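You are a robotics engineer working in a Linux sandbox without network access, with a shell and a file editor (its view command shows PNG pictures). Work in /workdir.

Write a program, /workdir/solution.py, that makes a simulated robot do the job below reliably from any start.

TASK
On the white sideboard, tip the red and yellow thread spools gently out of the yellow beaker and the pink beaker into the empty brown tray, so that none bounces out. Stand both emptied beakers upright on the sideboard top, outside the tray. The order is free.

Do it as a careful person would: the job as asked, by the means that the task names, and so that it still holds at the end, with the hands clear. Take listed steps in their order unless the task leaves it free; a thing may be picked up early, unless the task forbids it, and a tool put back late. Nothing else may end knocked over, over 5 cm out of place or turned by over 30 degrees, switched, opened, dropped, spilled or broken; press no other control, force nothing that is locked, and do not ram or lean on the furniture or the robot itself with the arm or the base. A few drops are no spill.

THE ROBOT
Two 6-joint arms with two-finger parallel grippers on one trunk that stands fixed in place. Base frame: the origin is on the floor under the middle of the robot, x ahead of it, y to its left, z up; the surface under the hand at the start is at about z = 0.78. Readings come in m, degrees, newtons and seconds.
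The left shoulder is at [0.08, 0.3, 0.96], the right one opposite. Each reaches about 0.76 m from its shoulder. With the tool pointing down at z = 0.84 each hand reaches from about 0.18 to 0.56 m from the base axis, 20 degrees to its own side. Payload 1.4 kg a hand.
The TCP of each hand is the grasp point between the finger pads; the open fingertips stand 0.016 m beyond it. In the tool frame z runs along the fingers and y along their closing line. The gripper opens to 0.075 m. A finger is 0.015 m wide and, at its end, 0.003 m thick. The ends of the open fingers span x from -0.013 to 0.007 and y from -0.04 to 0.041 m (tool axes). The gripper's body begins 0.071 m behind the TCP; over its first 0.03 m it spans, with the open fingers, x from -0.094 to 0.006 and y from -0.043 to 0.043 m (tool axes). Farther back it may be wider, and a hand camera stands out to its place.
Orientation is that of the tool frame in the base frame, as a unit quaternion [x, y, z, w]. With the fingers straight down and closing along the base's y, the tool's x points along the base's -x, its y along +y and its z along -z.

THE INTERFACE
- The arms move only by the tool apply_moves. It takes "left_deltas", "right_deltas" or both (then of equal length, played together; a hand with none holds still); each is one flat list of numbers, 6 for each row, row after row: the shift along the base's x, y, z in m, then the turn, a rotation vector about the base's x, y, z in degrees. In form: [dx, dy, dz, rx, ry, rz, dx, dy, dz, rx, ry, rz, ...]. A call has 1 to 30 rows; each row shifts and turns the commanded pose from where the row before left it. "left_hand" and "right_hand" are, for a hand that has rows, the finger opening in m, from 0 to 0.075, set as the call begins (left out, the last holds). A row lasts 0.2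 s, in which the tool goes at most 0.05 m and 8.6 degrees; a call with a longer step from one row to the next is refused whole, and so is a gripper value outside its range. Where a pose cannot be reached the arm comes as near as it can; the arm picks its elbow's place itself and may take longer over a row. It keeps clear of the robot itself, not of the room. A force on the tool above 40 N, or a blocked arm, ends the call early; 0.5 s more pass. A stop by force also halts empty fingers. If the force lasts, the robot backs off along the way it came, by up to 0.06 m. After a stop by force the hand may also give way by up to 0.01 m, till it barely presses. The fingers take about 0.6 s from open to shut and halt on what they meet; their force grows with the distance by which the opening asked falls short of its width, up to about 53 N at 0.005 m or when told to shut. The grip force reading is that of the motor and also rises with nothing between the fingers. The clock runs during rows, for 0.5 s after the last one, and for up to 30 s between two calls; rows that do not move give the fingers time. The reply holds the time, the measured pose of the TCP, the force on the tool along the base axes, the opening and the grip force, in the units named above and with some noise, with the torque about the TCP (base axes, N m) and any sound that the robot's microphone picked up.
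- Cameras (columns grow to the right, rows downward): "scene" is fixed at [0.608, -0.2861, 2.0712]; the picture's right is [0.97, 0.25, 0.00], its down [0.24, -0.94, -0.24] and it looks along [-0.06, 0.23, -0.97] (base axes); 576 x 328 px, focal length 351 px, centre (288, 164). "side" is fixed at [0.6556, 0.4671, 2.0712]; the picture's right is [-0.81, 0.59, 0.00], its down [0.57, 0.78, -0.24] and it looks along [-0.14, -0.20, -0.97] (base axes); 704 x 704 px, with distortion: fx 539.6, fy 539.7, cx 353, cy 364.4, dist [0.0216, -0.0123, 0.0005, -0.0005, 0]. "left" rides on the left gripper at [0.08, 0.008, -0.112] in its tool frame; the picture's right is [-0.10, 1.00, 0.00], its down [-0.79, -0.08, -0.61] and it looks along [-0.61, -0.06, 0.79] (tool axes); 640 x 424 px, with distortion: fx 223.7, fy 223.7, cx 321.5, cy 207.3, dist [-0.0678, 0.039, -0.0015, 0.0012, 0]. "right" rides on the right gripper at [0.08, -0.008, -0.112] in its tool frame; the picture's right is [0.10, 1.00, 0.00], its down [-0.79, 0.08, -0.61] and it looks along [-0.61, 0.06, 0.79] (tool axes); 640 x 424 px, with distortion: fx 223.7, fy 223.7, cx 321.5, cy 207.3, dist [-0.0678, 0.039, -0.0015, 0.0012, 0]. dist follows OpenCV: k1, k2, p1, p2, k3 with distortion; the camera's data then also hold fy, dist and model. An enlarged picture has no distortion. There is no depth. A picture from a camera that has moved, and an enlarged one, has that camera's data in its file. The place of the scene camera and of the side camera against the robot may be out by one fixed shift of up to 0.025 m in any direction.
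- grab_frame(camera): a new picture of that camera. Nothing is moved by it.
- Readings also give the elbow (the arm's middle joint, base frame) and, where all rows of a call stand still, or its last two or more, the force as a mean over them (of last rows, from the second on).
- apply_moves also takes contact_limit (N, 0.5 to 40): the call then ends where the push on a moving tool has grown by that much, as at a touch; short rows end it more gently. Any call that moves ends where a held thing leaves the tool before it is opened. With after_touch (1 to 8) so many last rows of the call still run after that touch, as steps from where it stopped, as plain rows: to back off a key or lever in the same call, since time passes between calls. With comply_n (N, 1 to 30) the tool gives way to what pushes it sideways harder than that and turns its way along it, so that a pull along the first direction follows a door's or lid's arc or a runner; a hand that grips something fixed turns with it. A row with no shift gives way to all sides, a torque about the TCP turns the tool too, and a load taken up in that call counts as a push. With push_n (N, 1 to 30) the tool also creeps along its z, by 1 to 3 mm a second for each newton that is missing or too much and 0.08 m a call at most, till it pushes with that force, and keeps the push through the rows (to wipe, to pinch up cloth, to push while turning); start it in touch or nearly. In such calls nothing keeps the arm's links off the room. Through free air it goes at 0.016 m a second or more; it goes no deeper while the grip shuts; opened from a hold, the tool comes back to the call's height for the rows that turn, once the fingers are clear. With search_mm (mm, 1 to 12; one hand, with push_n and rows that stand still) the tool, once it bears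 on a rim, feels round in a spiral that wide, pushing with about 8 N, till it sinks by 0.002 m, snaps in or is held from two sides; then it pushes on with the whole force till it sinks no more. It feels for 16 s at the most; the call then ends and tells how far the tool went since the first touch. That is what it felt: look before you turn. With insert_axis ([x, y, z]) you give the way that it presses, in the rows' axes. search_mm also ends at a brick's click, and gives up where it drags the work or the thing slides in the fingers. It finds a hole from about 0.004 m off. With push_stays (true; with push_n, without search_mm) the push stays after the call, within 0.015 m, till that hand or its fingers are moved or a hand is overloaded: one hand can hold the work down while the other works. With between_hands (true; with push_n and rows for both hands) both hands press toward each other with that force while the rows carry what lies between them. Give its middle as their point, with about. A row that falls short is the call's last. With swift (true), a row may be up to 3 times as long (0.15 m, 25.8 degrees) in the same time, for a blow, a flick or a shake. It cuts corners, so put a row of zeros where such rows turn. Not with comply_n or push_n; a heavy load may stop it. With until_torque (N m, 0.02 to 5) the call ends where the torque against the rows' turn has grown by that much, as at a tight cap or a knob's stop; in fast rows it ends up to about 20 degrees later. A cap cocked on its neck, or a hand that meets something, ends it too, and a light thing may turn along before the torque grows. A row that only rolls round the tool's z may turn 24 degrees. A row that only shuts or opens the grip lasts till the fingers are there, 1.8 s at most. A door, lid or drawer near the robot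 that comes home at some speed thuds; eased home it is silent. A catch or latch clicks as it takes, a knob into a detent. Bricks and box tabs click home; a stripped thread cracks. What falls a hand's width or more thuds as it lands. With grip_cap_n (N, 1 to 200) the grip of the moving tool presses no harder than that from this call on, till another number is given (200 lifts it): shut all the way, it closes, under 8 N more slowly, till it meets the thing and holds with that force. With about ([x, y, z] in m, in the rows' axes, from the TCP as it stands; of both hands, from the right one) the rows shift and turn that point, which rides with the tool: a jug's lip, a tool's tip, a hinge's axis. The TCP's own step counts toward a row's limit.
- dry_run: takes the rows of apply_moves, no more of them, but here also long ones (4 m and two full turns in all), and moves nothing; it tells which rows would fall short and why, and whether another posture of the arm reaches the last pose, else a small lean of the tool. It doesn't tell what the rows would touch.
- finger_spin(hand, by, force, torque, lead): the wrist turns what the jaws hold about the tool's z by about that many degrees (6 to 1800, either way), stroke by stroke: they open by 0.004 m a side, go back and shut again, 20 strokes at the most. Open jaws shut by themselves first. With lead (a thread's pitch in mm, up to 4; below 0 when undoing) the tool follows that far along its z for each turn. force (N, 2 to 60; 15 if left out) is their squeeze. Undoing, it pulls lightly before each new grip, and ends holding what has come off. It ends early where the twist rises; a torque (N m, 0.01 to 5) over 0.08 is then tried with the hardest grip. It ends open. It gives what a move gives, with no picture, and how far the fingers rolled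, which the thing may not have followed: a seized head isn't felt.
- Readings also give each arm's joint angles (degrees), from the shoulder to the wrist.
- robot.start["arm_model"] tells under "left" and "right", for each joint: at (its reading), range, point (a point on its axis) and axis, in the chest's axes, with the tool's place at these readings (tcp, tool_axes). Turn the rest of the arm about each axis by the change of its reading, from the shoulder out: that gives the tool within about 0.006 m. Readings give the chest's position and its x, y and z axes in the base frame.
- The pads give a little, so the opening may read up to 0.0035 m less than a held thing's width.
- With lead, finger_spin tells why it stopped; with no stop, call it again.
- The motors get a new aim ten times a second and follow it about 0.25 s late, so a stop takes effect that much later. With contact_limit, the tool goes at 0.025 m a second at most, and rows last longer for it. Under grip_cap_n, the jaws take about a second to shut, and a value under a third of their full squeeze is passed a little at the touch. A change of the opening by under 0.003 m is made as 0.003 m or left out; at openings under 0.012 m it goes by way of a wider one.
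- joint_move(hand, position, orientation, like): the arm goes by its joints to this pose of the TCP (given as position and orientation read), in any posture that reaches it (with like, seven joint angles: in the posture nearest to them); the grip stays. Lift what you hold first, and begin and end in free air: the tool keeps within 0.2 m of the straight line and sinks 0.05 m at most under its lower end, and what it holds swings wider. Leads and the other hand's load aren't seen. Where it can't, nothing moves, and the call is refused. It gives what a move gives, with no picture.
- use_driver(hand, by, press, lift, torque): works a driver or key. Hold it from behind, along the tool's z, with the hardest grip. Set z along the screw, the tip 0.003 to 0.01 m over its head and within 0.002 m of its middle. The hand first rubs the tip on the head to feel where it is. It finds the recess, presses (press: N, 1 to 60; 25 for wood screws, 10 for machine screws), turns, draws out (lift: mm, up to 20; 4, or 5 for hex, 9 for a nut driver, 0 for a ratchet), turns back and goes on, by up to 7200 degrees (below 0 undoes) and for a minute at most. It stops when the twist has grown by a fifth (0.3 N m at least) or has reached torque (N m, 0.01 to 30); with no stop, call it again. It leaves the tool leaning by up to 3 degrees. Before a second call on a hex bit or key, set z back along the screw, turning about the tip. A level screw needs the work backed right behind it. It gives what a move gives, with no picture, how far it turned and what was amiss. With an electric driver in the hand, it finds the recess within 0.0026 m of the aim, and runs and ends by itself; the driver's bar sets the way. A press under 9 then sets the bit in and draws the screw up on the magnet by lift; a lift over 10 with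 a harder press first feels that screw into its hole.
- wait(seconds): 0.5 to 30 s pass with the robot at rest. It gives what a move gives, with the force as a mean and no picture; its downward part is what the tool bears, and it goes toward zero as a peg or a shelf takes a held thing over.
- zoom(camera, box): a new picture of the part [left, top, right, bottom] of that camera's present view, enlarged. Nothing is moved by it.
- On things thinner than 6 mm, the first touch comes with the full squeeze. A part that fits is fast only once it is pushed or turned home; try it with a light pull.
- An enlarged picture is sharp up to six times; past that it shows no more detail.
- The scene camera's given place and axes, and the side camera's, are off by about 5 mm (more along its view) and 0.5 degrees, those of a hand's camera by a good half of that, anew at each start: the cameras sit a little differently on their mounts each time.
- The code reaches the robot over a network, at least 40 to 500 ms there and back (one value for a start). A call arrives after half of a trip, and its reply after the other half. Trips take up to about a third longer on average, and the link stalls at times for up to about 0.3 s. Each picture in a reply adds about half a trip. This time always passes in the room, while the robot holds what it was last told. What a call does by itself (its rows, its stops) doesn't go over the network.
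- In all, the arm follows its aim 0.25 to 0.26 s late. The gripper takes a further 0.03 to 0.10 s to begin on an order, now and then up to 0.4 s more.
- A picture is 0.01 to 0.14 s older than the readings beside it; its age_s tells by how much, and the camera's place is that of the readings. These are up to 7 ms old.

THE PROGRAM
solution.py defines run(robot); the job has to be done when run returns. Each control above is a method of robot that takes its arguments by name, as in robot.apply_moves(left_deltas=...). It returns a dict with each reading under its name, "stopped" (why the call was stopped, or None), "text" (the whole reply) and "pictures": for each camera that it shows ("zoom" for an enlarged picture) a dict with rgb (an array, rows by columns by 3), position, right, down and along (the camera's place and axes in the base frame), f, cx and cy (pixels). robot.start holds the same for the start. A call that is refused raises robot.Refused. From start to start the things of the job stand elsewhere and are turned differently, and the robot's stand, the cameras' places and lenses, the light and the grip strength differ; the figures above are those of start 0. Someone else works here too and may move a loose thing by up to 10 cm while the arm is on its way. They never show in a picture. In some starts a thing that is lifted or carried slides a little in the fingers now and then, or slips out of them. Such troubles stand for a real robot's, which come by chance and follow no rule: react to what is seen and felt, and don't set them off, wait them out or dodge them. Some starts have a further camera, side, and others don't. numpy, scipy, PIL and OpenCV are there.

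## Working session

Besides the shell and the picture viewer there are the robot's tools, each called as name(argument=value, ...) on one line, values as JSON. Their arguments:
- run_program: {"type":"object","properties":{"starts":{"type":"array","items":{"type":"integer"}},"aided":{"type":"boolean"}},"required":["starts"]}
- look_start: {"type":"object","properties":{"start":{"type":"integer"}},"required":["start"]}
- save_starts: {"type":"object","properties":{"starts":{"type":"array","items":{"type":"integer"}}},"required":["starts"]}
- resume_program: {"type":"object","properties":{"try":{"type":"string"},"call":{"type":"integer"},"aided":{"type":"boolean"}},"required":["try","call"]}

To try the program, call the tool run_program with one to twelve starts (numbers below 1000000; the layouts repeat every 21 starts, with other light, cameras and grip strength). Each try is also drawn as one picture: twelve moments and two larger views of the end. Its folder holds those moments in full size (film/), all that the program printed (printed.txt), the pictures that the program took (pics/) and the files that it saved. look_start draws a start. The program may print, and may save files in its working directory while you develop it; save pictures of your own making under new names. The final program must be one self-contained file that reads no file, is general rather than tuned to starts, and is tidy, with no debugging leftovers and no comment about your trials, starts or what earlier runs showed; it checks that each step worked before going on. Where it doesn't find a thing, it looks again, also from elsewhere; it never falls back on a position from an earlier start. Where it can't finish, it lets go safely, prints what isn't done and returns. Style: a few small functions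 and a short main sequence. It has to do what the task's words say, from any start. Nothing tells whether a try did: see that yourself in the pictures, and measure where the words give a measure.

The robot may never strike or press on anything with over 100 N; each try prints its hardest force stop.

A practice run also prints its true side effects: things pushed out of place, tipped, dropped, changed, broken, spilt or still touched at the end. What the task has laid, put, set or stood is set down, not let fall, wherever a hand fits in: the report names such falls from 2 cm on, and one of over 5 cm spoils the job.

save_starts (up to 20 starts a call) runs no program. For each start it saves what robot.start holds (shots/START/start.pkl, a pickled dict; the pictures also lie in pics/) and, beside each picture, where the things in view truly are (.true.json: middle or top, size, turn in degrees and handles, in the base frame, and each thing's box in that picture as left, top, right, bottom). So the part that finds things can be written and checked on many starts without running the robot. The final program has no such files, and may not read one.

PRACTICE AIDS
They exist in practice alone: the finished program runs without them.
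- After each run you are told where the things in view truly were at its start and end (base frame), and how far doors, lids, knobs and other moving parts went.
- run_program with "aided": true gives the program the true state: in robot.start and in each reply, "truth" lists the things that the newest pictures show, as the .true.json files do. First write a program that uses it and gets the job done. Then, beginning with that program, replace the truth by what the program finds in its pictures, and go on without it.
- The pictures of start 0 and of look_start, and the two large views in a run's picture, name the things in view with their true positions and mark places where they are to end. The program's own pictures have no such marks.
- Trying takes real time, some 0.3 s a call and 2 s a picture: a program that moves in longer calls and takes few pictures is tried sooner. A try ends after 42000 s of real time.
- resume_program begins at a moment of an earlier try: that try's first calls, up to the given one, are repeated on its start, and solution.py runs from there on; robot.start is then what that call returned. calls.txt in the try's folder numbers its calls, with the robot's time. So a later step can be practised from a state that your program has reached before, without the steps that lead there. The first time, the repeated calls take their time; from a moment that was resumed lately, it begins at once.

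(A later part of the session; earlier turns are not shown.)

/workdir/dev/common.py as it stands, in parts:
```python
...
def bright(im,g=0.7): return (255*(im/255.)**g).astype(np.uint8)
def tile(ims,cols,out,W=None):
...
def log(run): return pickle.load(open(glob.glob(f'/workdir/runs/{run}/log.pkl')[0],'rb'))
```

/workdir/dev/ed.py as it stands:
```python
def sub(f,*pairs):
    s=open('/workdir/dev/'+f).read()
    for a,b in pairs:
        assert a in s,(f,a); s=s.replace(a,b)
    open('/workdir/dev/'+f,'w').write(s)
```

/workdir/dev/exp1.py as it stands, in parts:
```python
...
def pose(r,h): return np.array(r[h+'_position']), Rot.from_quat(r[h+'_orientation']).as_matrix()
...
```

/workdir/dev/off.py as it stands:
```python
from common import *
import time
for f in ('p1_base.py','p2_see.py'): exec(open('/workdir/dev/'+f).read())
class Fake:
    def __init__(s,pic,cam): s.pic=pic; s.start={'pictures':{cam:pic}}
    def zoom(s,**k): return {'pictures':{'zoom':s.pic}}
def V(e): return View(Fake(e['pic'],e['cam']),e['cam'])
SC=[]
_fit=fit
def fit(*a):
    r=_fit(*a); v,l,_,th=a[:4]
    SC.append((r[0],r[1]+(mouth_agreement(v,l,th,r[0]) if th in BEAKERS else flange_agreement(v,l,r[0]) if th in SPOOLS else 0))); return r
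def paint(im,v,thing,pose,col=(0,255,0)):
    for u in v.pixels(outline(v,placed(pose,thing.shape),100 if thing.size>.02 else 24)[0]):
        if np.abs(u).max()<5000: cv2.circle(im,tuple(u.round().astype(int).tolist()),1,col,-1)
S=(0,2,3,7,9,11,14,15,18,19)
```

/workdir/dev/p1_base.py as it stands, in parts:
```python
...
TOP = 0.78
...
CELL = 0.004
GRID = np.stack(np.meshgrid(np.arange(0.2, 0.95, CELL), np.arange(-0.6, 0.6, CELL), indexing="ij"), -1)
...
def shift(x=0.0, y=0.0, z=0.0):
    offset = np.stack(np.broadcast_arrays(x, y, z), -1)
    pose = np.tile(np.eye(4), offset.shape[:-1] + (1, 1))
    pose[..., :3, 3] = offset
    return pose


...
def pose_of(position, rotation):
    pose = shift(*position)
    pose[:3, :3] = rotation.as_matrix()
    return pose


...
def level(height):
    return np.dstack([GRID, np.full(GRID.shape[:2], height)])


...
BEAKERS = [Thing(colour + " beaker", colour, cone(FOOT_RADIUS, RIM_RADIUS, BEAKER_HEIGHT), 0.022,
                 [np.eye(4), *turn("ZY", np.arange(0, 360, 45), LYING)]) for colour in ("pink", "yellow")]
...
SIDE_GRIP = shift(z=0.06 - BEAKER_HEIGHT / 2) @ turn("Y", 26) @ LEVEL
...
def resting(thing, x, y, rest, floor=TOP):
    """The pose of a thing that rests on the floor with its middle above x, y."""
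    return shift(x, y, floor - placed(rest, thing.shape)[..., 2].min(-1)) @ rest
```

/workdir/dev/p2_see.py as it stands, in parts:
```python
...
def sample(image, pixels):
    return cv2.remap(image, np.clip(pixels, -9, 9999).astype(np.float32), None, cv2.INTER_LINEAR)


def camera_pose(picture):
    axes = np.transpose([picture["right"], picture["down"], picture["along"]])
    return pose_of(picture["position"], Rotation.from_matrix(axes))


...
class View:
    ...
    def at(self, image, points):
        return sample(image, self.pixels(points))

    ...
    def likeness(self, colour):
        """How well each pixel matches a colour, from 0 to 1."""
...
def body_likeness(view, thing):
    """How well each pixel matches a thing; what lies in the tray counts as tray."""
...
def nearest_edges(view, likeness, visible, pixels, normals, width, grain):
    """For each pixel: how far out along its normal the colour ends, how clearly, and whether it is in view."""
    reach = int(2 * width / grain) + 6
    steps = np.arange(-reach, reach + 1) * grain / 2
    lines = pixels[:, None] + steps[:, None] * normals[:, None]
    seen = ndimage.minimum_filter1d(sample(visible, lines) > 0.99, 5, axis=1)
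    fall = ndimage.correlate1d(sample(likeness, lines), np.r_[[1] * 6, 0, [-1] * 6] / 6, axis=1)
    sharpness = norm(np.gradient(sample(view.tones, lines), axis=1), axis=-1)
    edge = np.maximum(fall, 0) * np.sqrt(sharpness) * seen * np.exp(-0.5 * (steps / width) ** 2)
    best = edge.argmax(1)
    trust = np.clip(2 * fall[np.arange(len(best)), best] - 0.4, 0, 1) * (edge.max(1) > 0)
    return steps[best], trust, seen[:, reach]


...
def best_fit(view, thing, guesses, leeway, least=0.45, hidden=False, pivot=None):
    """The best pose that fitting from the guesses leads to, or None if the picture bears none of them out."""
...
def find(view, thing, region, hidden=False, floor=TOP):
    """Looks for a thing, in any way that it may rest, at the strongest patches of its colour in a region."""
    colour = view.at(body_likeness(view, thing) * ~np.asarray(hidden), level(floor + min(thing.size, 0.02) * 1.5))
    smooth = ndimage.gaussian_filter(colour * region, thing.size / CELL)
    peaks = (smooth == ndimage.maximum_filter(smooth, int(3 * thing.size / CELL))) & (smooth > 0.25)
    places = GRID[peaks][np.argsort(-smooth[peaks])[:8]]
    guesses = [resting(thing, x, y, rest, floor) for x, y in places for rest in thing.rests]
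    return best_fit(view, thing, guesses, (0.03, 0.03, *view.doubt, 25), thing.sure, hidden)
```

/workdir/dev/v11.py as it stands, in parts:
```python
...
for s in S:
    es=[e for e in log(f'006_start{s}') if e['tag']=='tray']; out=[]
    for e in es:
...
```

```bash
cd /workdir && cat dev/brief.py; cat runs/008_start0/log.txt | cut -c1-170
```

```text
import sys,re,glob,os
for d in sorted(glob.glob(f'/workdir/runs/{sys.argv[1]}_start*'),key=lambda d:int(d.split('start')[1])):
    t=open(d+'/log.txt').read(); steps=re.findall(r'^(empty|raise_fallen|gather) (\w+)',t,re.M)
    lips=[max(eval(x)[3:7]) for x in re.findall(r'lip (\[.*?\]) slack.*\n  glide',t)]
    low=re.findall(r'lowered (-?\d+)',t); hv=len(re.findall(r'look/all_views brown',t)); sv=len(re.findall(r'side fixed_views/all_views brown',t))
    tb=[x.replace('in take','').replace('in pour','') for x in re.findall(r'#(\d+) c\d+ (?:left|right) look/check brown tray (\S+) (?:.*err (\[.*\]))?',t) and []]
    tr=[m[0]+(m[1] or '') for m in re.findall(r'look/check brown tray (\S+) (?:.*err (\[.*\]))?',t)]
    print(os.path.basename(d),' '.join(a[0]+b[0].upper() for a,b in steps),'lip',lips,'low',','.join(low),'tray',' '.join(tr).replace(', ',','),f'side{sv} hand{hv}' if sv else '','plans',t.count('plan at'))
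  #0 c3 scene fixed_views/all_views brown tray 0.83 [468, 109, 799] tilt 0 err [-7, 11, -1] true tilt 0
  #1 c4 scene tray_in/note_things brown tray 0.86 [469, 106, 800] tilt 0 err [-6, 8, 0] true tilt 0
  #0 c3 scene fixed_views/all_views pink beaker 1.12 [513, 311, 822] tilt 0 err [-7, 11, -1] true tilt 0
  #0 c3 scene fixed_views/all_views yellow beaker 1.06 [514, -196, 823] tilt 0 err [-6, 4, 0] true tilt 0
empty pink beaker c 4
  #2 c6 left look/examine pink beaker 1.04 [515, 292, 824] tilt 1 err [-5, -8, 1] true tilt 0
take pink beaker c 6
  #3 c8 left look/take pink beaker 0.82 [522, 299, 822] tilt 1 err [2, -1, -1] true tilt 0
  glide -4,1,-2 1,1,2
  #4 c11 left look/take pink beaker 0.81 [523, 298, 821] tilt 1 err [3, -2, -2] true tilt 0
  glide 0,0,0
  #5 c13 left look/take pink beaker 0.64 [525, 300, 821] tilt 1 err [5, 0, -2] true tilt 0
  glide 1,0,1
  #6 c17 left look/check pink beaker 0.83 [522, 298, 889] tilt 6 err [5, 1, -1] true tilt 2
  held [-2, -1, -2] [4, -1] w 0.066
pour c 17
  plan at [436, 95] head 80 lip [68, 51, 34, 31, 29, 26, 24, 22, 40, 40] slack 18 0.5s
  #7 c19 left look/check pink beaker 0.90 [431, 77, 874] tilt 77 err [-2, 0, 2] true tilt 73
  held [-2, -1, -1] [1, 0] w 0.066
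  #7 c19 left look/check brown tray 0.95 [468, 47, 798] tilt 3 err [-7, -51, -2] true tilt 0
  #8 c21 scene fixed_views/check_tray brown tray 0.86 [468, 107, 799] tilt 0 err [-7, 9, -1] true tilt 0
  #9 c22 scene tray_in/check_tray brown tray 0.89 [468, 106, 800] tilt 0 err [-7, 8, 0] true tilt 0
  plan at [436, 95] head 80 lip [68, 51, 34, 31, 29, 26, 24, 24, 45, 45] slack 20 0.6s
  #10 c24 left look/check pink beaker 0.91 [431, 78, 874] tilt 76 err [-2, -1, 2] true tilt 72
  held [-2, -2, 0] [-3, 1] w 0.0646
  #10 c24 left look/check brown tray 0.99 [469, 51, 800] tilt 3 err [-6, -47, 0] true tilt 0
  plan at [436, 95] head 80 lip [68, 51, 34, 31, 29, 26, 24, 37, 58, 58] slack 16 0.4s
  glide -3,3,1 2,-2,2 1,-1,0
  glide -1,0,-2 -1,0,-1 0,0,-1 0,-1,1 0,-1,-2 -2,0,-3 1,1,-6
  #11 c38 scene fixed_views/check_tray brown tray 0.87 [468, 107, 799] tilt 0 err [-7, 9, -1] true tilt 0
  #12 c39 scene tray_in/check_tray brown tray 0.92 [468, 106, 800] tilt 0 err [-7, 8, 0] true tilt 0
put c 39
  #13 c41 left look/check pink beaker 0.71 [523, 318, 892] tilt 2 err [5, 1, -2] true tilt 2
  held [-2, -2, 0] [-1, 1] w 0.0646
  glide -1,1,2 1,0,2
  lowered 15 force [-1.0, 1.1, 5.2] w 0.0639
  #14 c48 scene fixed_views/all_views brown tray 0.87 [468, 107, 799] tilt 0 err [-7, 9, -1] true tilt 0
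  #15 c49 scene tray_in/note_things brown tray 0.91 [468, 106, 800] tilt 0 err [-7, 8, 0] true tilt 0
  #14 c48 scene fixed_views/all_views pink beaker 1.12 [522, 328, 822] tilt 0 err [-7, 11, -1] true tilt 0
  #14 c48 scene fixed_views/all_views yellow beaker 1.04 [514, -196, 823] tilt 0 err [-6, 4, 0] true tilt 0
  #15 c49 scene tray_in/note_things yellow spool 0.94 [429, 113, 793] tilt 90 err [-9, 11, -5] true tilt 90
empty yellow beaker c 49
  #16 c51 right look/examine yellow beaker 1.14 [523, -208, 825] tilt 1 err [3, -8, 2] true tilt 0
take yellow beaker c 51
  #17 c53 right look/take yellow beaker 0.98 [521, -204, 829] tilt 3 err [1, -4, 6] true tilt 0
  glide -3,-1,-3 2,1,3
  #18 c56 right look/take yellow beaker 0.97 [521, -201, 828] tilt 3 err [1, -1, 5] true tilt 0
  glide -1,-1,0
  #19 c58 right look/take yellow beaker 0.66 [523, -202, 828] tilt 3 err [-1, 1, 5] true tilt 0
  glide 0,0,-1
  #20 c62 right look/check yellow beaker 0.66 [521, -206, 896] tilt 3 err [0, 1, 5] true tilt 1
  held [-1, -3, -2] [3, 0] w 0.0673
pour c 62
  plan at [403, 70] head -60 lip [75, 57, 38, 34, 33, 34, 43, 54, 65, 65] slack 15 0.7s
  #21 c64 right look/check yellow beaker 0.81 [392, 86, 885] tilt 78 err [-4, 7, 0] true tilt 77
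  held [-2, -3, -2] [2, 0] w 0.0673
  #21 c64 right look/check brown tray 1.00 [477, 99, 799] tilt 0 err [2, 1, -1] true tilt 0
  plan at [403, 70] head -60 lip [75, 57, 38, 35, 34, 37, 47, 57, 68, 68] slack 17 0.6s
  glide 0,0,4 0,-1,-4 1,0,6
  glide 0,1,2 0,0,-3 -1,0,-2 -2,0,0 -1,1,-1 -1,0,-2 4,-4,-5
  #22 c78 scene fixed_views/check_tray brown tray 0.85 [465, 112, 799] tilt 0 err [-8, 9, -1] true tilt 0
  #23 c79 scene tray_in/check_tray brown tray 0.88 [466, 110, 800] tilt 0 err [-7, 7, 0] true tilt 0
put c 79
  #24 c81 right look/check yellow beaker 0.66 [523, -200, 901] tilt 2 err [0, 1, 4] true tilt 1
  held [-2, -2, -1] [3, -1] w 0.067
  glide 0,0,2 0,0,0
  STOP call 84 stopped in row 12 (right hand): the force on the tool changed by as much as was asked; the commanded pose now lies on the row's line, as far along as the t
  lowered 12 force [0.4, 0.0, -1.7] w 0.067
  #25 c88 scene fixed_views/all_views brown tray 0.84 [465, 112, 799] tilt 0 err [-8, 9, -1] true tilt 0
  #26 c89 scene tray_in/note_things brown tray 0.90 [466, 111, 800] tilt 0 err [-7, 8, 0] true tilt 0
  #25 c88 scene fixed_views/all_views pink beaker 1.13 [522, 328, 822] tilt 0 err [-7, 11, -1] true tilt 0
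  #25 c88 scene fixed_views/all_views yellow beaker 1.15 [522, -199, 823] tilt 0 err [-5, 4, 0] true tilt 0
  #26 c89 scene tray_in/note_things red spool 0.86 [485, 10, 793] tilt 90 err [-8, 9, -5] true tilt 90
  #26 c89 scene tray_in/note_things yellow spool 0.95 [428, 118, 793] tilt 90 err [-8, 11, -5] true tilt 90
```

```bash
cd /workdir && cat runs/008_start7/log.txt | cut -c1-170; cat dev/show.py
```

```text
  #0 c3 scene fixed_views/all_views brown tray 0.89 [518, -21, 801] tilt 0 err [7, 16, 1] true tilt 0
  #1 c4 scene tray_in/note_things brown tray 0.74 [516, -25, 806] tilt 1 err [5, 12, 6] true tilt 0
  #0 c3 scene fixed_views/all_views pink beaker 1.14 [526, 228, 822] tilt 0 err [6, 28, -1] true tilt 0
  #0 c3 scene fixed_views/all_views yellow beaker 1.10 [526, -290, 824] tilt 0 err [6, 10, 1] true tilt 0
  #1 c4 scene tray_in/note_things spool end 0.52 
  #1 c4 scene tray_in/note_things spool end 0.52 
empty pink beaker c 4
  #2 c6 left look/examine pink beaker 0.52 
  TROUBLE in empty the pink beaker is no longer where it was
let_go c 6
  #3 c9 scene fixed_views/all_views brown tray 0.89 [518, -21, 801] tilt 0 err [7, 16, 1] true tilt 0
  #4 c10 scene tray_in/note_things brown tray 0.71 [516, -25, 806] tilt 1 err [5, 12, 6] true tilt 0
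  #3 c9 scene fixed_views/all_views pink beaker 1.14 [526, 228, 822] tilt 0 err [6, 28, -1] true tilt 0
  #3 c9 scene fixed_views/all_views yellow beaker 1.09 [525, -290, 824] tilt 0 err [5, 10, 1] true tilt 0
  #4 c10 scene tray_in/note_things spool end 0.52 
  #4 c10 scene tray_in/note_things spool end 0.52 
empty pink beaker c 10
  #5 c12 left look/examine pink beaker 0.81 [498, 213, 811] tilt 3 err [-22, 13, -12] true tilt 0
take pink beaker c 12
  #6 c14 left look/take pink beaker 0.89 [516, 209, 792] tilt 3 err [-4, 9, -31] true tilt 0
  TROUBLE in take the pink beaker has moved as the hand came near
  TROUBLE in empty the pink beaker has moved as the hand came near
let_go c 14
  #7 c17 scene fixed_views/all_views brown tray 0.89 [519, -21, 801] tilt 0 err [8, 16, 1] true tilt 0
  #8 c18 scene tray_in/note_things brown tray 0.75 [516, -25, 806] tilt 1 err [5, 12, 6] true tilt 0
  #7 c17 scene fixed_views/all_views pink beaker 1.15 [526, 228, 823] tilt 0 err [6, 28, 0] true tilt 0
  #7 c17 scene fixed_views/all_views yellow beaker 1.09 [526, -290, 824] tilt 0 err [6, 10, 1] true tilt 0
  #8 c18 scene tray_in/note_things spool end 0.51 
  #8 c18 scene tray_in/note_things spool end 0.51 
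empty pink beaker c 18
  #9 c20 left look/examine pink beaker 1.08 [500, 212, 806] tilt 2 err [-20, 12, -17] true tilt 0
take pink beaker c 20
  #10 c22 left look/take pink beaker 0.87 [515, 209, 793] tilt 4 err [-5, 9, -30] true tilt 0
  glide -5,0,-2 1,-1,2
  #11 c25 left look/take pink beaker 0.87 [522, 209, 794] tilt 5 err [2, 9, -29] true tilt 0
  glide -3,1,-2
  #12 c27 left look/take pink beaker 0.54 [527, 207, 798] tilt 6 err [7, 7, -25] true tilt 0
  glide 1,1,-4
  #13 c31 left look/check pink beaker 0.76 [526, 210, 868] tilt 9 err [5, 7, -22] true tilt 2
  held [1, 2, -1] [1, 0] w 0.067
pour c 31
  plan at [564, -52] head -130 lip [75, 56, 36, 25, 20, 28, 36, 45, 57, 57] slack 8 0.5s
  #14 c34 left look/check pink beaker 0.76 [579, -37, 879] tilt 79 err [3, 13, 1] true tilt 74
  held [5, 2, -1] [2, 0] w 0.065
  #14 c34 left look/check brown tray 0.48 
  #15 c37 scene fixed_views/check_tray brown tray 0.89 [519, -21, 801] tilt 0 err [8, 16, 1] true tilt 0
  #16 c38 scene tray_in/check_tray brown tray 0.76 [516, -25, 805] tilt 1 err [5, 12, 5] true tilt 0
  plan at [564, -52] head -130 lip [75, 56, 36, 25, 19, 24, 32, 41, 53, 52] slack 9 0.5s
  #17 c41 left look/check pink beaker 0.77 [577, -36, 883] tilt 79 err [3, 12, 1] true tilt 74
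  held [5, 2, 1] [2, 0] w 0.0642
  #17 c41 left look/check brown tray 0.54 [512, 25, 809] tilt 2 err [1, 62, 9] true tilt 0
  plan at [573, -38] head -120 lip [75, 56, 36, 31, 26, 23, 31, 40, 52, 52] slack 17 0.5s
  #18 c43 left look/check pink beaker 0.72 [579, 27, 879] tilt 80 err [7, 15, 1] true tilt 75
  held [5, 2, 1] [1, 0] w 0.0642
  #18 c43 left look/check brown tray 0.93 [512, -19, 802] tilt 3 err [1, 18, 2] true tilt 0
  plan at [564, -52] head -130 lip [75, 56, 36, 25, 19, 24, 32, 41, 53, 53] slack 6 0.6s
  #19 c45 left look/check pink beaker 0.69 [574, -31, 883] tilt 82 err [2, 12, 2] true tilt 76
  held [5, 2, 1] [2, 0] w 0.0642
  #19 c45 left look/check brown tray 0.54 [511, 26, 811] tilt 3 err [0, 63, 11] true tilt 0
  plan at [573, -38] head -120 lip [75, 56, 36, 31, 26, 23, 31, 40, 52, 52] slack 19 0.5s
  #20 c47 left look/check pink beaker 0.74 [578, 28, 881] tilt 81 err [6, 14, 1] true tilt 76
  held [5, 2, 1] [1, 0] w 0.0642
  #20 c47 left look/check brown tray 0.98 [511, -19, 802] tilt 4 err [0, 18, 2] true tilt 0
  plan at [585, 10] head -120 lip [75, 59, 42, 39, 37, 29, 33, 42, 57, 77] slack 14 0.6s
  glide -4,-3,2 2,3,3 0,1,-3
  glide 1,1,-2 0,-1,0 1,0,1 1,0,-1 0,1,-2 0,0,-8 -3,-3,-4
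  #21 c62 scene fixed_views/check_tray brown tray 0.88 [518, -20, 802] tilt 0 err [7, 16, 2] true tilt 0
  #22 c63 scene tray_in/check_tray brown tray 0.76 [516, -24, 806] tilt 1 err [5, 12, 6] true tilt 0
put c 63
  #23 c65 left look/check pink beaker 0.66 [524, 208, 862] tilt 1 err [8, 4, -26] true tilt 10
  held [8, 2, 1] [0, 1] w 0.0644
  glide -1,1,1 -1,0,1
  STOP call 68 stopped in row 10 (left hand): the force on the tool changed by as much as was asked; the commanded pose now lies on the row's line, as far along as the to
  lowered 12 force [0.7, -0.5, -2.6] w 0.0642
  #24 c72 scene fixed_views/all_views brown tray 0.89 [518, -21, 802] tilt 0 err [7, 15, 2] true tilt 0
  #25 c73 scene tray_in/note_things brown tray 0.72 [516, -24, 806] tilt 1 err [5, 12, 6] true tilt 0
  #24 c72 scene fixed_views/all_views pink beaker 1.13 [555, 224, 822] tilt 0 err [7, 29, -1] true tilt 0
  #24 c72 scene fixed_views/all_views yellow beaker 1.10 [526, -290, 824] tilt 0 err [6, 10, 1] true tilt 0
  #25 c73 scene tray_in/note_things yellow spool 0.79 [505, -94, 794] tilt 90 err [7, 19, -4] true tilt 90
  #25 c73 scene tray_in/note_things spool end 0.50 
empty yellow beaker c 73
  #26 c75 right look/examine yellow beaker 1.14 [525, -303, 829] tilt 1 err [5, -3, 6] true tilt 0
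take yellow beaker c 75
  #27 c77 right look/take yellow beaker 0.98 [522, -303, 834] tilt 2 err [2, -3, 11] true tilt 0
  glide -2,1,-2 1,1,1
  #28 c80 right look/take yellow beaker 0.99 [521, -303, 833] tilt 2 err [1, -3, 10] true tilt 0
  glide 0,0,2
  #29 c82 right look/take yellow beaker 0.84 [519, -301, 831] tilt 3 err [-1, -1, 8] true tilt 0
  glide 5,-1,5
  #30 c86 right look/check yellow beaker 0.75 [513, -302, 899] tilt 2 err [0, 1, 9] true tilt 1
  held [-5, 0, -4] [3, 0] w 0.0649
pour c 86
  plan at [539, -12] head -70 lip [65, 52, 39, 37, 36, 32, 40, 52, 63, 74] slack 21 0.6s
  #31 c88 right look/check yellow beaker 0.92 [533, 5, 875] tilt 77 err [-3, 8, 7] true tilt 76
  held [-7, -1, -4] [0, -1] w 0.0649
  #31 c88 right look/check brown tray 0.96 [510, -25, 803] tilt 2 err [-1, 11, 3] true tilt 0
  plan at [539, -12] head -70 lip [66, 54, 42, 40, 39, 37, 46, 57, 69, 81] slack 18 0.6s
  glide -3,-1,-16 3,0,7 4,2,11
  glide 1,1,2 0,0,-1 0,0,-1 -1,0,-1 0,0,1 2,1,-1 0,-3,-10
  #32 c102 scene fixed_views/check_tray brown tray 0.30 
  #33 c103 side fixed_views/check_tray brown tray 0.80 [511, -38, 798] tilt 0 err [0, -2, -2] true tilt 0
  #34 c104 side tray_in/check_tray brown tray 0.88 [510, -38, 799] tilt 0 err [-1, -2, -1] true tilt 0
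put c 104
  #35 c106 right look/check yellow beaker 0.79 [522, -298, 900] tilt 2 err [0, 1, 8] true tilt 3
  held [-2, 0, -3] [0, 1] w 0.0647
  glide 2,2,2 1,0,1
  lowered 15 force [-2.0, 0.5, 5.7] w 0.0647
  #36 c113 scene fixed_views/all_views brown tray 0.87 [518, -21, 802] tilt 0 err [7, 15, 2] true tilt 0
  #37 c114 scene tray_in/note_things brown tray 0.78 [516, -24, 806] tilt 1 err [5, 12, 6] true tilt 0
  #36 c113 scene fixed_views/all_views pink beaker 1.12 [555, 224, 822] tilt 0 err [7, 29, -1] true tilt 0
  #36 c113 scene fixed_views/all_views yellow beaker 1.14 [533, -290, 824] tilt 0 err [6, 10, 1] true tilt 0
  #37 c114 scene tray_in/note_things red spool 0.81 [582, -97, 794] tilt 90 err [8, 18, -4] true tilt 90
  #37 c114 scene tray_in/note_things yellow spool 0.79 [504, -94, 794] tilt 90 err [6, 18, -4] true tilt 90
import sys
from off import *
# usage: show.py run ids... [w=..] : pictures of a run with the fitted outlines
run=sys.argv[1]; L=log(run); ids=[int(a) for a in sys.argv[2:] if a.isdigit()]; W=[int(a[2:]) for a in sys.argv if a.startswith('w=')] or [400]
TH={t.name:t for t in [TRAY,*BEAKERS,*SPOOLS,SPOOL_END]}; ims=[]
for i in ids:
    e=L[i]; v=V(e); im=bright(e['pic']['rgb']).copy()
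    for n,p,sc in e['fits']:
        if p is not None: paint(im,v,TH[n],p)
    cv2.putText(im,str(i),(5,25),0,0.8,(255,0,0),2); ims.append(im)
tile(ims,min(len(ims),1600//W[0]),'t.png',W=W[0])
```

```bash
cd /workdir/dev && python3 show.py 008_start0 7 10 21 w=530 && cp t.png t1.png && python3 show.py 008_start7 2 5 6 14 17 18 w=530 && cat off.py common.py
```

```text
from common import *
import time
for f in ('p1_base.py','p2_see.py'): exec(open('/workdir/dev/'+f).read())
class Fake:
    def __init__(s,pic,cam): s.pic=pic; s.start={'pictures':{cam:pic}}
    def zoom(s,**k): return {'pictures':{'zoom':s.pic}}
def V(e): return View(Fake(e['pic'],e['cam']),e['cam'])
SC=[]
_fit=fit
def fit(*a):
    r=_fit(*a); v,l,_,th=a[:4]
    SC.append((r[0],r[1]+(mouth_agreement(v,l,th,r[0]) if th in BEAKERS else flange_agreement(v,l,r[0]) if th in SPOOLS else 0))); return r
def paint(im,v,thing,pose,col=(0,255,0)):
    for u in v.pixels(outline(v,placed(pose,thing.shape),100 if thing.size>.02 else 24)[0]):
        if np.abs(u).max()<5000: cv2.circle(im,tuple(u.round().astype(int).tolist()),1,col,-1)
S=(0,2,3,7,9,11,14,15,18,19)
import pickle, json, glob, cv2, numpy as np
from scipy.spatial.transform import Rotation as Rot
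def start(s): return pickle.load(open(f'/workdir/shots/{s}/start.pkl','rb'))
def truth(s):
    th={}
    for f in glob.glob(f'/workdir/shots/{s}/pics/*.true.json'):
        for t in json.load(open(f))['things']:
            th[(t['name'],tuple(t.get('centre',t.get('top'))))]=t
    return list(th.values())
def loadpic(path):
    d=json.load(open(path[:-4]+'.json'))
    d={k:(np.array(v) if isinstance(v,list) else v) for k,v in d.items()}
    d['rgb']=cv2.imread(path)[:,:,::-1].copy(); return d
def proj(pic,P):
    P=np.asarray(P,float); d=P-pic['position']
    x=d@pic['right']; y=d@pic['down']; z=d@pic['along']; x=x/z; y=y/z
    if 'dist' in pic:
        k1,k2,p1,p2,k3=pic['dist']; r=x*x+y*y; g=1+k1*r+k2*r*r+k3*r**3
        x,y=x*g+2*p1*x*y+p2*(r+2*x*x), y*g+p1*(r+2*y*y)+2*p2*x*y
    return np.stack([pic['cx']+pic['f']*x,pic['cy']+pic.get('fy',pic['f'])*y],-1)
def circle(c,r,n=60):
    a=np.linspace(0,2*np.pi,n); return np.array(c)+r*np.stack([np.cos(a),np.sin(a),0*a],1)
def rect(c,L,W,yaw,z,n=20):
    a=np.radians(yaw); e=np.array([np.cos(a),np.sin(a),0]); f=np.array([-np.sin(a),np.cos(a),0]); c=np.array([c[0],c[1],z])
    k=[c+e*L/2*i+f*W/2*j for i,j in ((1,1),(1,-1),(-1,-1),(-1,1),(1,1))]
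    return np.vstack([np.linspace(k[i],k[i+1],n) for i in range(4)])
def draw(im,pic,P,col=(0,255,0),sc=1):
    ok=(P-pic['position'])@pic['along']>0.02
    uv=proj(pic,P)
    for i in range(len(P)-1):
        if ok[i] and ok[i+1] and np.abs(uv[i:i+2]).max()<3000:
            cv2.line(im,tuple(np.round(uv[i]*sc*16).astype(int)),tuple(np.round(uv[i+1]*sc*16).astype(int)),col,1,cv2.LINE_AA,4)
def bright(im,g=0.7): return (255*(im/255.)**g).astype(np.uint8)
def tile(ims,cols,out,W=None):
    if W: ims=[cv2.resize(i,(W,int(i.shape[0]*W/i.shape[1])),interpolation=cv2.INTER_AREA) for i in ims]
    ims=[i if i.ndim==3 else np.dstack([i]*3) for i in ims]
    W=max(i.shape[1] for i in ims); ims=list(ims)
    while len(ims)%cols: ims.append(np.zeros((1,W,3),np.uint8))
    rows=[]
    for i in range(0,len(ims),cols):
        r=ims[i:i+cols]; H=max(x.shape[0] for x in r)
        rows.append(np.hstack([cv2.copyMakeBorder(x,0,H-x.shape[0],0,W-x.shape[1],0) for x in r]))
    cv2.imwrite(out,np.vstack(rows)[:,:,::-1])
def overlay(pic,s):
    im=bright(pic['rgb']).copy()
    for t in truth(s):
        if t['name']=='plastic beaker':
            c=t['centre']; draw(im,pic,circle([c[0],c[1],0.865],0.034)); draw(im,pic,circle([c[0],c[1],0.78],0.024))
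        if 'tray' in t['name']:
            draw(im,pic,rect(t['centre'],0.3,0.2,t['yaw'],0.82))
        if t['name']=='sideboard top':
            draw(im,pic,rect(t['top'],*t['size'],t['yaw'],0.78,60),(0,255,255))
    return im
def log(run): return pickle.load(open(glob.glob(f'/workdir/runs/{run}/log.pkl')[0],'rb'))
```

View /workdir/dev/t1.png

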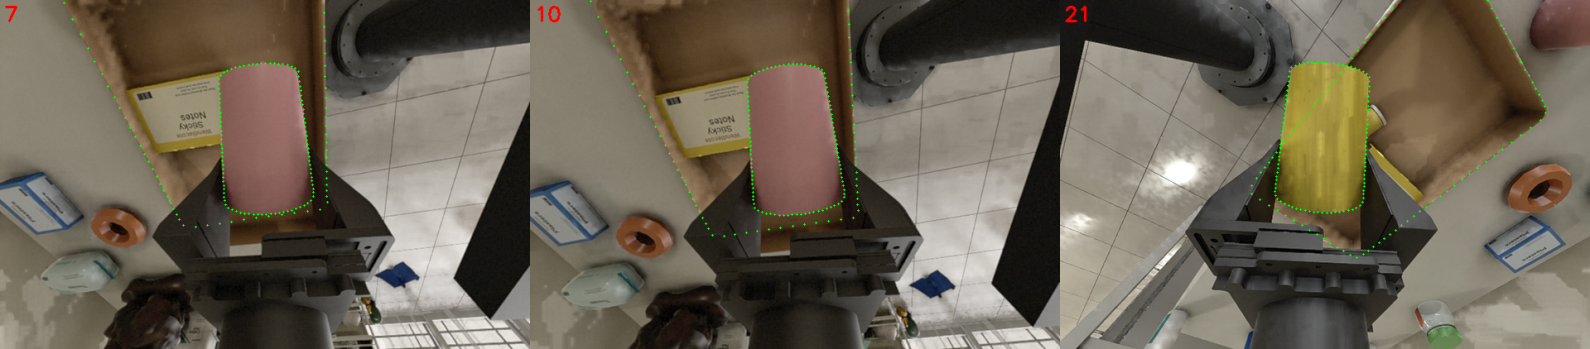

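View /workdir/dev/t.png

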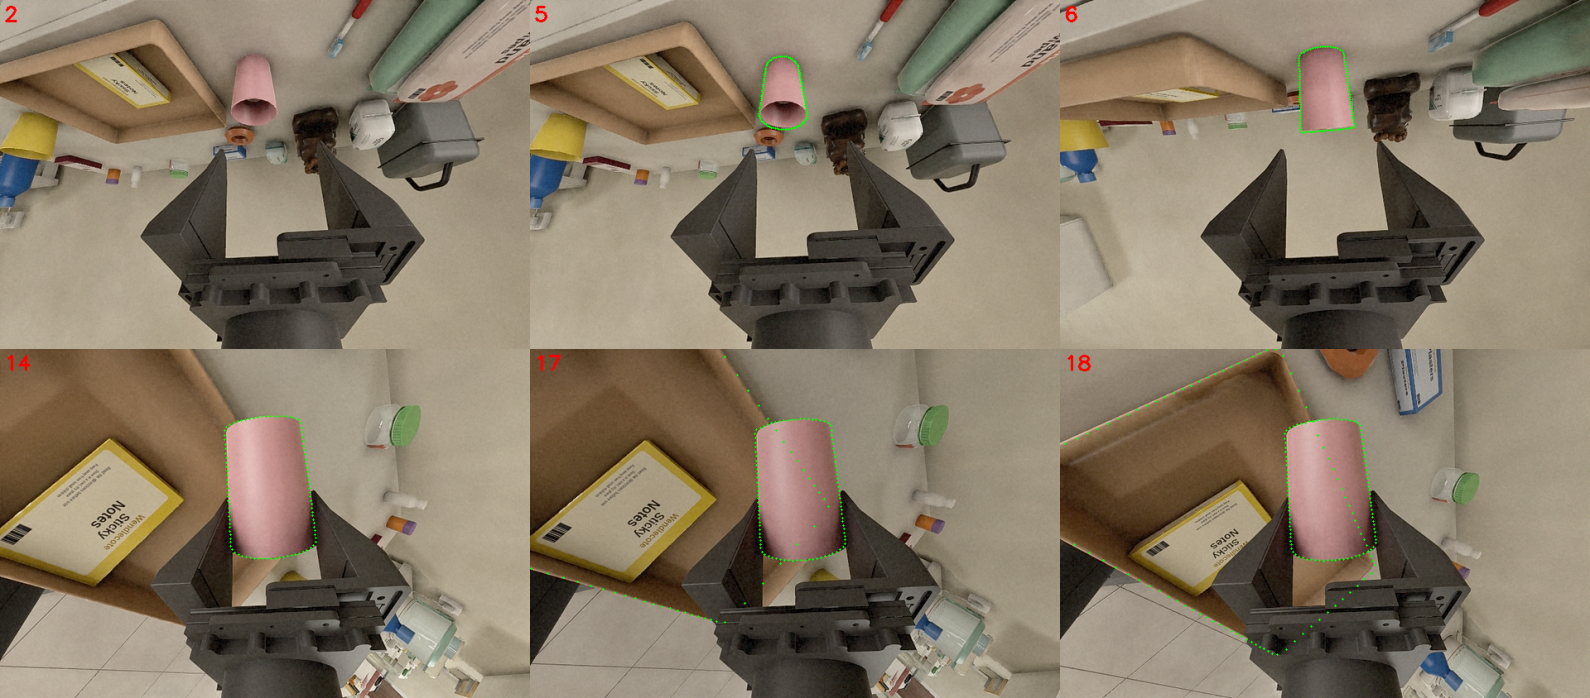

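```bash
cd /workdir/dev && cat > t1.py <<'E'
from off import *
L=log('008_start7')
for i in (2,5,9):
    v=V(L[i]); SC.clear()
    th=BEAKERS[0]; region=norm(GRID-[0.526,0.228],axis=-1)<0.09
    p=find(v,th,region)
    colour = v.at(body_likeness(v, th), level(TOP + 0.03))
    smooth = ndimage.gaussian_filter(colour * region, th.size / CELL)
    peaks = (smooth == ndimage.maximum_filter(smooth, int(3 * th.size / CELL))) & (smooth > 0.25)
    print(i,GRID[peaks],smooth[peaks])
    for q,s in SC[:9]: print('  ',(q[:3,3]*1000).round(),round(np.degrees(np.arccos(q[2,2]))),round(s,2))
v=V(L[2]); im=bright(L[2]['pic']['rgb']).copy()
paint(im,v,BEAKERS[0],resting(BEAKERS[0],*GRID[peaks][0],np.eye(4)),(255,0,0))
SC.clear(); find(v,th,region); paint(im,v,th,SC[0][0])
tile([im[60:260,200:420],(body_likeness(v,th)*255).astype(np.uint8)[60:260,200:420]],2,'t.png',W=600)
print(im.shape)
E
python3 t1.py
```

```text
2 [[0.532 0.2  ]] [0.8907534]
   [495. 214. 826.] 2 0.49
   [507. 211. 804.] 85 0.52
   [572. 189. 777.] 85 0.29
   [567. 194. 783.] 91 0.36
   [536. 192. 798.] 81 0.4
   [544. 207. 792.] 82 0.41
   [542. 191. 801.] 85 0.14
   [572. 190. 778.] 85 0.37
   [521. 203. 793.] 87 0.28
5 [[0.532 0.2  ]] [0.8825732]
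   [498. 213. 811.] 3 0.81
   [507. 211. 803.] 85 0.56
   [570. 188. 780.] 85 0.28
   [535. 213. 808.] 85 0.16
   [536. 192. 802.] 83 0.44
   [544. 207. 792.] 82 0.41
   [542. 190. 800.] 86 0.14
   [573. 190. 778.] 85 0.35
   [519. 203. 795.] 86 0.32
9 [[0.532 0.204]] [0.89143425]
   [500. 212. 806.] 2 1.07
   [508. 212. 802.] 85 0.56
   [574. 187. 776.] 86 0.33
   [537. 213. 806.] 84 0.15
   [536. 193. 799.] 82 0.43
   [544. 208. 787.] 83 0.48
   [535. 191. 804.] 85 0.17
   [565. 197. 784.] 85 0.14
   [538. 203. 783.] 86 0.16
(422, 640, 3)
```

View /workdir/dev/t.png

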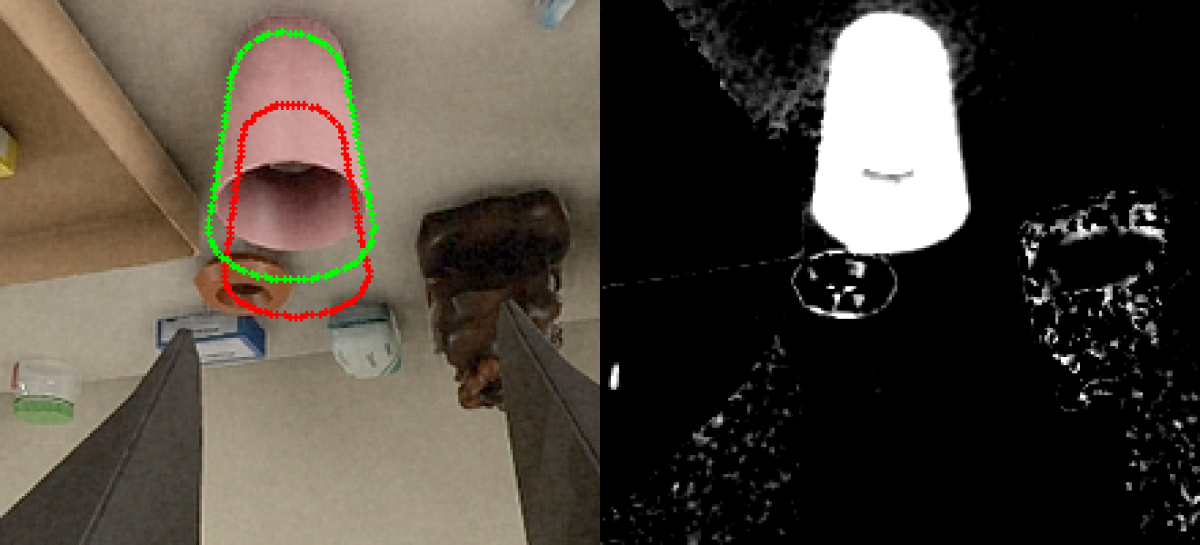

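```bash
cd /workdir/dev && nproc && cat > t2.py <<'E'
from off import *
import collections
for r in sorted(glob.glob('/workdir/runs/00[678]_*')):
    L=log(r.split('/')[-1]); print(r.split('/')[-1],len(L),[(i,e.get('tag')) for i,e in enumerate(L) if e['cam'] in('left','right')][:14])
    if '006_start0' in r: print(L[0].keys(), L[0]['truth'][:1])
E
python3 t2.py | cut -c1-420
```

```text
2
006_start0 36 [(4, 'high'), (5, 'look'), (6, 'pre'), (7, 'at'), (8, 'gripped'), (9, 'lifted'), (10, 'mid'), (11, 'entry'), (12, 'T106'), (13, 'T124'), (14, 'above'), (15, 'stood'), (16, 'high2'), (20, 'high')]
dict_keys(['tag', 'cam', 'pic', 'truth', 'pose', 'width']) [{'name': 'plastic beaker', 'centre': [0.52, -0.2, 0.823], 'size': [0.07, 0.067, 0.085], 'yaw': 0.0, 'tilt': 0, 'foot_top_z': [0.78, 0.865]}]
006_start11 36 [(4, 'high'), (5, 'look'), (6, 'pre'), (7, 'at'), (8, 'gripped'), (9, 'lifted'), (10, 'mid'), (11, 'entry'), (12, 'T106'), (13, 'T124'), (14, 'above'), (15, 'stood'), (16, 'high2'), (20, 'high')]
006_start14 36 [(4, 'high'), (5, 'look'), (6, 'pre'), (7, 'at'), (8, 'gripped'), (9, 'lifted'), (10, 'mid'), (11, 'entry'), (12, 'T106'), (13, 'T124'), (14, 'above'), (15, 'stood'), (16, 'high2'), (20, 'high')]
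006_start15 36 [(4, 'high'), (5, 'look'), (6, 'pre'), (7, 'at'), (8, 'gripped'), (9, 'lifted'), (10, 'mid'), (11, 'entry'), (12, 'T106'), (13, 'T124'), (14, 'above'), (15, 'stood'), (16, 'high2'), (20, 'high')]
006_start18 36 [(4, 'high'), (5, 'look'), (6, 'pre'), (7, 'at'), (8, 'gripped'), (9, 'lifted'), (10, 'mid'), (11, 'entry'), (12, 'T106'), (13, 'T124'), (14, 'above'), (15, 'stood'), (16, 'high2'), (20, 'high')]
006_start19 36 [(4, 'high'), (5, 'look'), (6, 'pre'), (7, 'at'), (8, 'gripped'), (9, 'lifted'), (10, 'mid'), (11, 'entry'), (12, 'T106'), (13, 'T124'), (14, 'above'), (15, 'stood'), (16, 'high2'), (20, 'high')]
006_start2 36 [(4, 'high'), (5, 'look'), (6, 'pre'), (7, 'at'), (8, 'gripped'), (9, 'lifted'), (10, 'mid'), (11, 'entry'), (12, 'T106'), (13, 'T124'), (14, 'above'), (15, 'stood'), (16, 'high2'), (20, 'high')]
006_start3 36 [(4, 'high'), (5, 'look'), (6, 'pre'), (7, 'at'), (8, 'gripped'), (9, 'lifted'), (10, 'mid'), (11, 'entry'), (12, 'T106'), (13, 'T124'), (14, 'above'), (15, 'stood'), (16, 'high2'), (20, 'high')]
006_start7 11 [(4, 'high'), (5, 'look'), (6, 'pre'), (7, 'at'), (8, 'gripped'), (9, 'trouble')]
006_start9 36 [(4, 'high'), (5, 'look'), (6, 'pre'), (7, 'at'), (8, 'gripped'), (9, 'lifted'), (10, 'mid'), (11, 'entry'), (12, 'T106'), (13, 'T124'), (14, 'above'), (15, 'stood'), (16, 'high2'), (20, 'high')]
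007_start0 149 [(2, 'look/examine'), (3, 'look/take'), (4, 'look/take'), (5, 'look/take'), (8, 'look/examine'), (9, 'look/take'), (10, 'look/take'), (11, 'look/take'), (12, 'look/check'), (13, 'look/check'), (16, 'look/examine'), (17, 'look/take'), (18, 'look/take'), (19, 'look/take')]
008_start0 27 [(2, 'look/examine'), (3, 'look/take'), (4, 'look/take'), (5, 'look/take'), (6, 'look/check'), (7, 'look/check'), (10, 'look/check'), (13, 'look/check'), (16, 'look/examine'), (17, 'look/take'), (18, 'look/take'), (19, 'look/take'), (20, 'look/check'), (21, 'look/check')]
008_start11 24 [(2, 'look/examine'), (3, 'look/take'), (4, 'look/take'), (5, 'look/take'), (6, 'look/check'), (7, 'look/check'), (10, 'look/check'), (13, 'look/examine'), (14, 'look/take'), (15, 'look/take'), (16, 'look/take'), (17, 'look/check'), (18, 'look/check'), (21, 'look/check')]
008_start3 26 [(4, 'look/examine'), (5, 'look/take'), (6, 'look/take'), (7, 'look/take'), (8, 'look/check'), (9, 'look/check'), (12, 'look/check'), (15, 'look/examine'), (16, 'look/take'), (17, 'look/take'), (18, 'look/take'), (19, 'look/check'), (20, 'look/check'), (23, 'look/check')]
008_start7 38 [(2, 'look/examine'), (5, 'look/examine'), (6, 'look/take'), (9, 'look/examine'), (10, 'look/take'), (11, 'look/take'), (12, 'look/take'), (13, 'look/check'), (14, 'look/check'), (17, 'look/check'), (18, 'look/check'), (19, 'look/check'), (20, 'look/check'), (23, 'look/check')]
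```

```bash
cd /workdir/dev && cat > exam.py <<'E'
# robustness of the examine view under a wrong camera pose
import sys
from off import *
import copy
def cases():
    out=[]
    for r in sorted(glob.glob('/workdir/runs/*/log.pkl')):
        name=r.split('/')[-2]
        if name<'006' or (len(sys.argv)>1 and name[:3] not in sys.argv[1:]): continue
        L=pickle.load(open(r,'rb')); n=0
        for i,e in enumerate(L):
            if e.get('tag') in ('look','look/examine') and e.get('truth') and n<4:
                ts=[t for t in e['truth'] if 'beaker' in t['name']]
                if not ts: continue
                c=np.array(e['pic']['position']); t=min(ts,key=lambda t:norm(c-t['centre']))
                if norm(c-t['centre'])<0.35: out.append((name,i,e,t)); n+=1
    return out
rng=np.random.default_rng(0); bad=0; tot=0; scs=[]; t0=time.time()
for name,i,e,t in cases():
    v=V(e); c=np.array(t['centre'])
    th=max(BEAKERS,key=lambda b:float(v.at(v.likeness(b.colour),c[None,None]).ravel()[0]))
    res=[]
    for k in range(4):
        e2=dict(e); p=dict(e['pic']); D=np.eye(4)
        if k:
            cam=camera_pose(p); D=pose_of(cam[:3,3]+rng.normal(0,0.009,3),Rotation.from_rotvec(rng.normal(0,0.025,3)))@shift(*-cam[:3,3]); cam=D@cam
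            p['position'],p['right'],p['down'],p['along']=cam[:3,3],cam[:3,0],cam[:3,1],cam[:3,2]
        e2['pic']=p; v=V(e2); SC.clear()
        q=find(v,th,norm(GRID-c[:2],axis=-1)<0.09); sc=max([s for _,s in SC],default=0); scs.append(sc); tot+=1
        if q is not None: q=inv(D)@q
        ok=q is not None and norm(q[:3,3]-c)<0.04 and abs(np.degrees(np.arccos(q[2,2]))-t['tilt'])<15
        bad+=not ok; res.append(f"{sc:.2f}{'' if ok else '!'}")
    if any('!' in x for x in res) or min(scs[-4:])<0.8: print(name,i,th.colour,t['tilt'],*res)
print('bad',bad,'of',tot,'scores',np.percentile(scs,[5,25,50]).round(2),f'{(time.time()-t0)/tot:.2f}s')
E
python3 exam.py
```

```text
006_start0 5 pink 0 0.79 0.80 0.81 0.78
006_start14 21 yellow 0 0.96 0.96 0.67! 0.96
006_start7 5 pink 0 0.93 0.64! 0.94 0.93
007_start0 26 pink 0 0.00! 0.00! 0.00! 0.00!
008_start7 2 pink 0 0.52! 0.53! 0.46! 0.53!
008_start7 5 pink 0 0.81 0.55! 0.69 0.54!
bad 12 of 132 scores [0.53 0.87 0.96] 0.22s
```

```bash
cd /workdir/dev && cp p2_see.py p2_old.py && python3 - <<'E'
from ed import *
sub('p2_see.py',("""    fall = ndimage.correlate1d(sample(likeness, lines), np.r_[[1] * 6, 0, [-1] * 6] / 6, axis=1)
""","""    span = max(6, reach // 3)
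    fall = ndimage.correlate1d(sample(likeness, lines), np.sign(np.arange(span, -span - 1, -1)) / span, axis=1)
"""))
E
python3 exam.py; python3 - <<'E'
import sys; sys.path.insert(0,'/workdir/dev')
from ed import *
sub('/workdir/dev/p2_see.py',("""    guesses = [resting(thing, x, y, rest, floor) for x, y in places for rest in thing.rests]
""","""    slants = (places - view.position[:2]) / (view.position[2] - floor)
    places = np.vstack([places, (places - thing.size * slants)[norm(slants, axis=-1) > 0.5]])
    guesses = [resting(thing, x, y, rest, floor) for x, y in places for rest in thing.rests]
"""))
E
python3 exam.py; python3 show.py 007_start0 26 w=640
```

```text
006_start0 5 pink 0 0.79 0.79 0.81 0.79
006_start14 21 yellow 0 0.96 0.96 0.67! 0.96
006_start7 5 pink 0 0.93 0.64! 0.93 0.92
007_start0 26 pink 0 0.00! 0.00! 0.00! 0.00!
008_start7 5 pink 0 0.70 0.55! 1.06 0.58!
bad 8 of 132 scores [0.66 0.9  0.97] 0.24s
006_start0 5 pink 0 0.79 0.79 0.81 0.79
006_start14 21 yellow 0 0.96 0.96 0.67! 0.96
006_start7 5 pink 0 0.93 0.64! 0.93 0.92
007_start0 26 pink 0 0.00! 0.00! 0.00! 0.00!
008_start7 5 pink 0 0.70 0.55! 1.06 0.58!
bad 8 of 132 scores [0.66 0.9  0.97] 0.23sTraceback (most recent call last):
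  File "<stdin>", line 3, in <module>
  File "/workdir/dev/ed.py", line 2, in sub
    s=open('/workdir/dev/'+f).read()
      ~~~~^^^^^^^^^^^^^^^^^^^
FileNotFoundError: [Errno 2] No such file or directory: '/workdir/dev//workdir/dev/p2_see.py'
```

```bash
cd /workdir/dev && python3 - <<'E'
from ed import *
sub('p2_see.py',("""    guesses = [resting(thing, x, y, rest, floor) for x, y in places for rest in thing.rests]
""","""    slants = (places - view.position[:2]) / (view.position[2] - floor)
    places = np.vstack([places, (places - thing.size * slants)[norm(slants, axis=-1) > 0.5]])
    guesses = [resting(thing, x, y, rest, floor) for x, y in places for rest in thing.rests]
"""))
E
python3 exam.py; python3 show.py 007_start0 26 w=640
```

```text
006_start0 5 pink 0 0.79 0.80 0.81 0.79
007_start0 26 pink 0 0.00! 0.00! 0.00! 0.00!
bad 4 of 132 scores [0.8  0.91 0.97] 0.34s
```

View /workdir/dev/t.png

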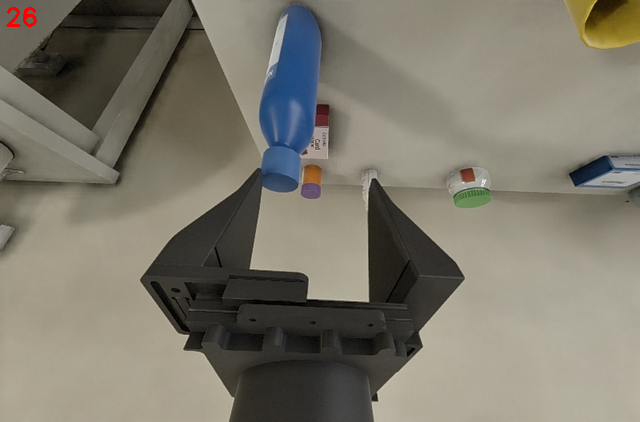

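```bash
cd /workdir/dev && cat > t3.py <<'E'
from off import *
for s in S:
    if s==7: continue
    L=log(f'006_start{s}'); out=[]
    for i,e in enumerate(L):
        if e['tag'] in ('lifted','mid','entry','T106','T124','above'):
            v=V(e); pose=e['pose'] if np.shape(e['pose'])==(4,4) else None
            cam=camera_pose(e['pic']); 
            ts=[t for t in e['truth'] if 'beaker' in t['name']]; t=min(ts,key=lambda t:norm(cam[:3,3]-t['centre']))
            th=BEAKERS[0] if e['cam']=='left' else BEAKERS[1]
            if pose is None: print(e['pose']); break
            g=pose@inv(SIDE_GRIP)
            q=best_fit(v,th,g@shift(z=[0,-.015,.015]),(0.01,0.01,0.01,8,8,8))
            out.append(e['tag'][:4]+(' ' if q is None else str(((q[:3,3]-t['centre'])*1000).round().astype(int).tolist()).replace(' ','')))
            if e['tag']=='above': print(s,e['cam'][0],*out); out=[]
E
python3 t3.py
```

```text
Traceback (most recent call last):
AttributeError: 'tuple' object has no attribute 'shape'

During handling of the above exception, another exception occurred:

Traceback (most recent call last):
  File "/workdir/dev/t3.py", line 7, in <module>
    v=V(e); pose=e['pose'] if np.shape(e['pose'])==(4,4) else None
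                              ~~~~~~~~^^^^^^^^^^^
ValueError: setting an array element with a sequence. The requested array has an inhomogeneous shape after 2 dimensions. The detected shape was (2, 3) + inhomogeneous part.
```

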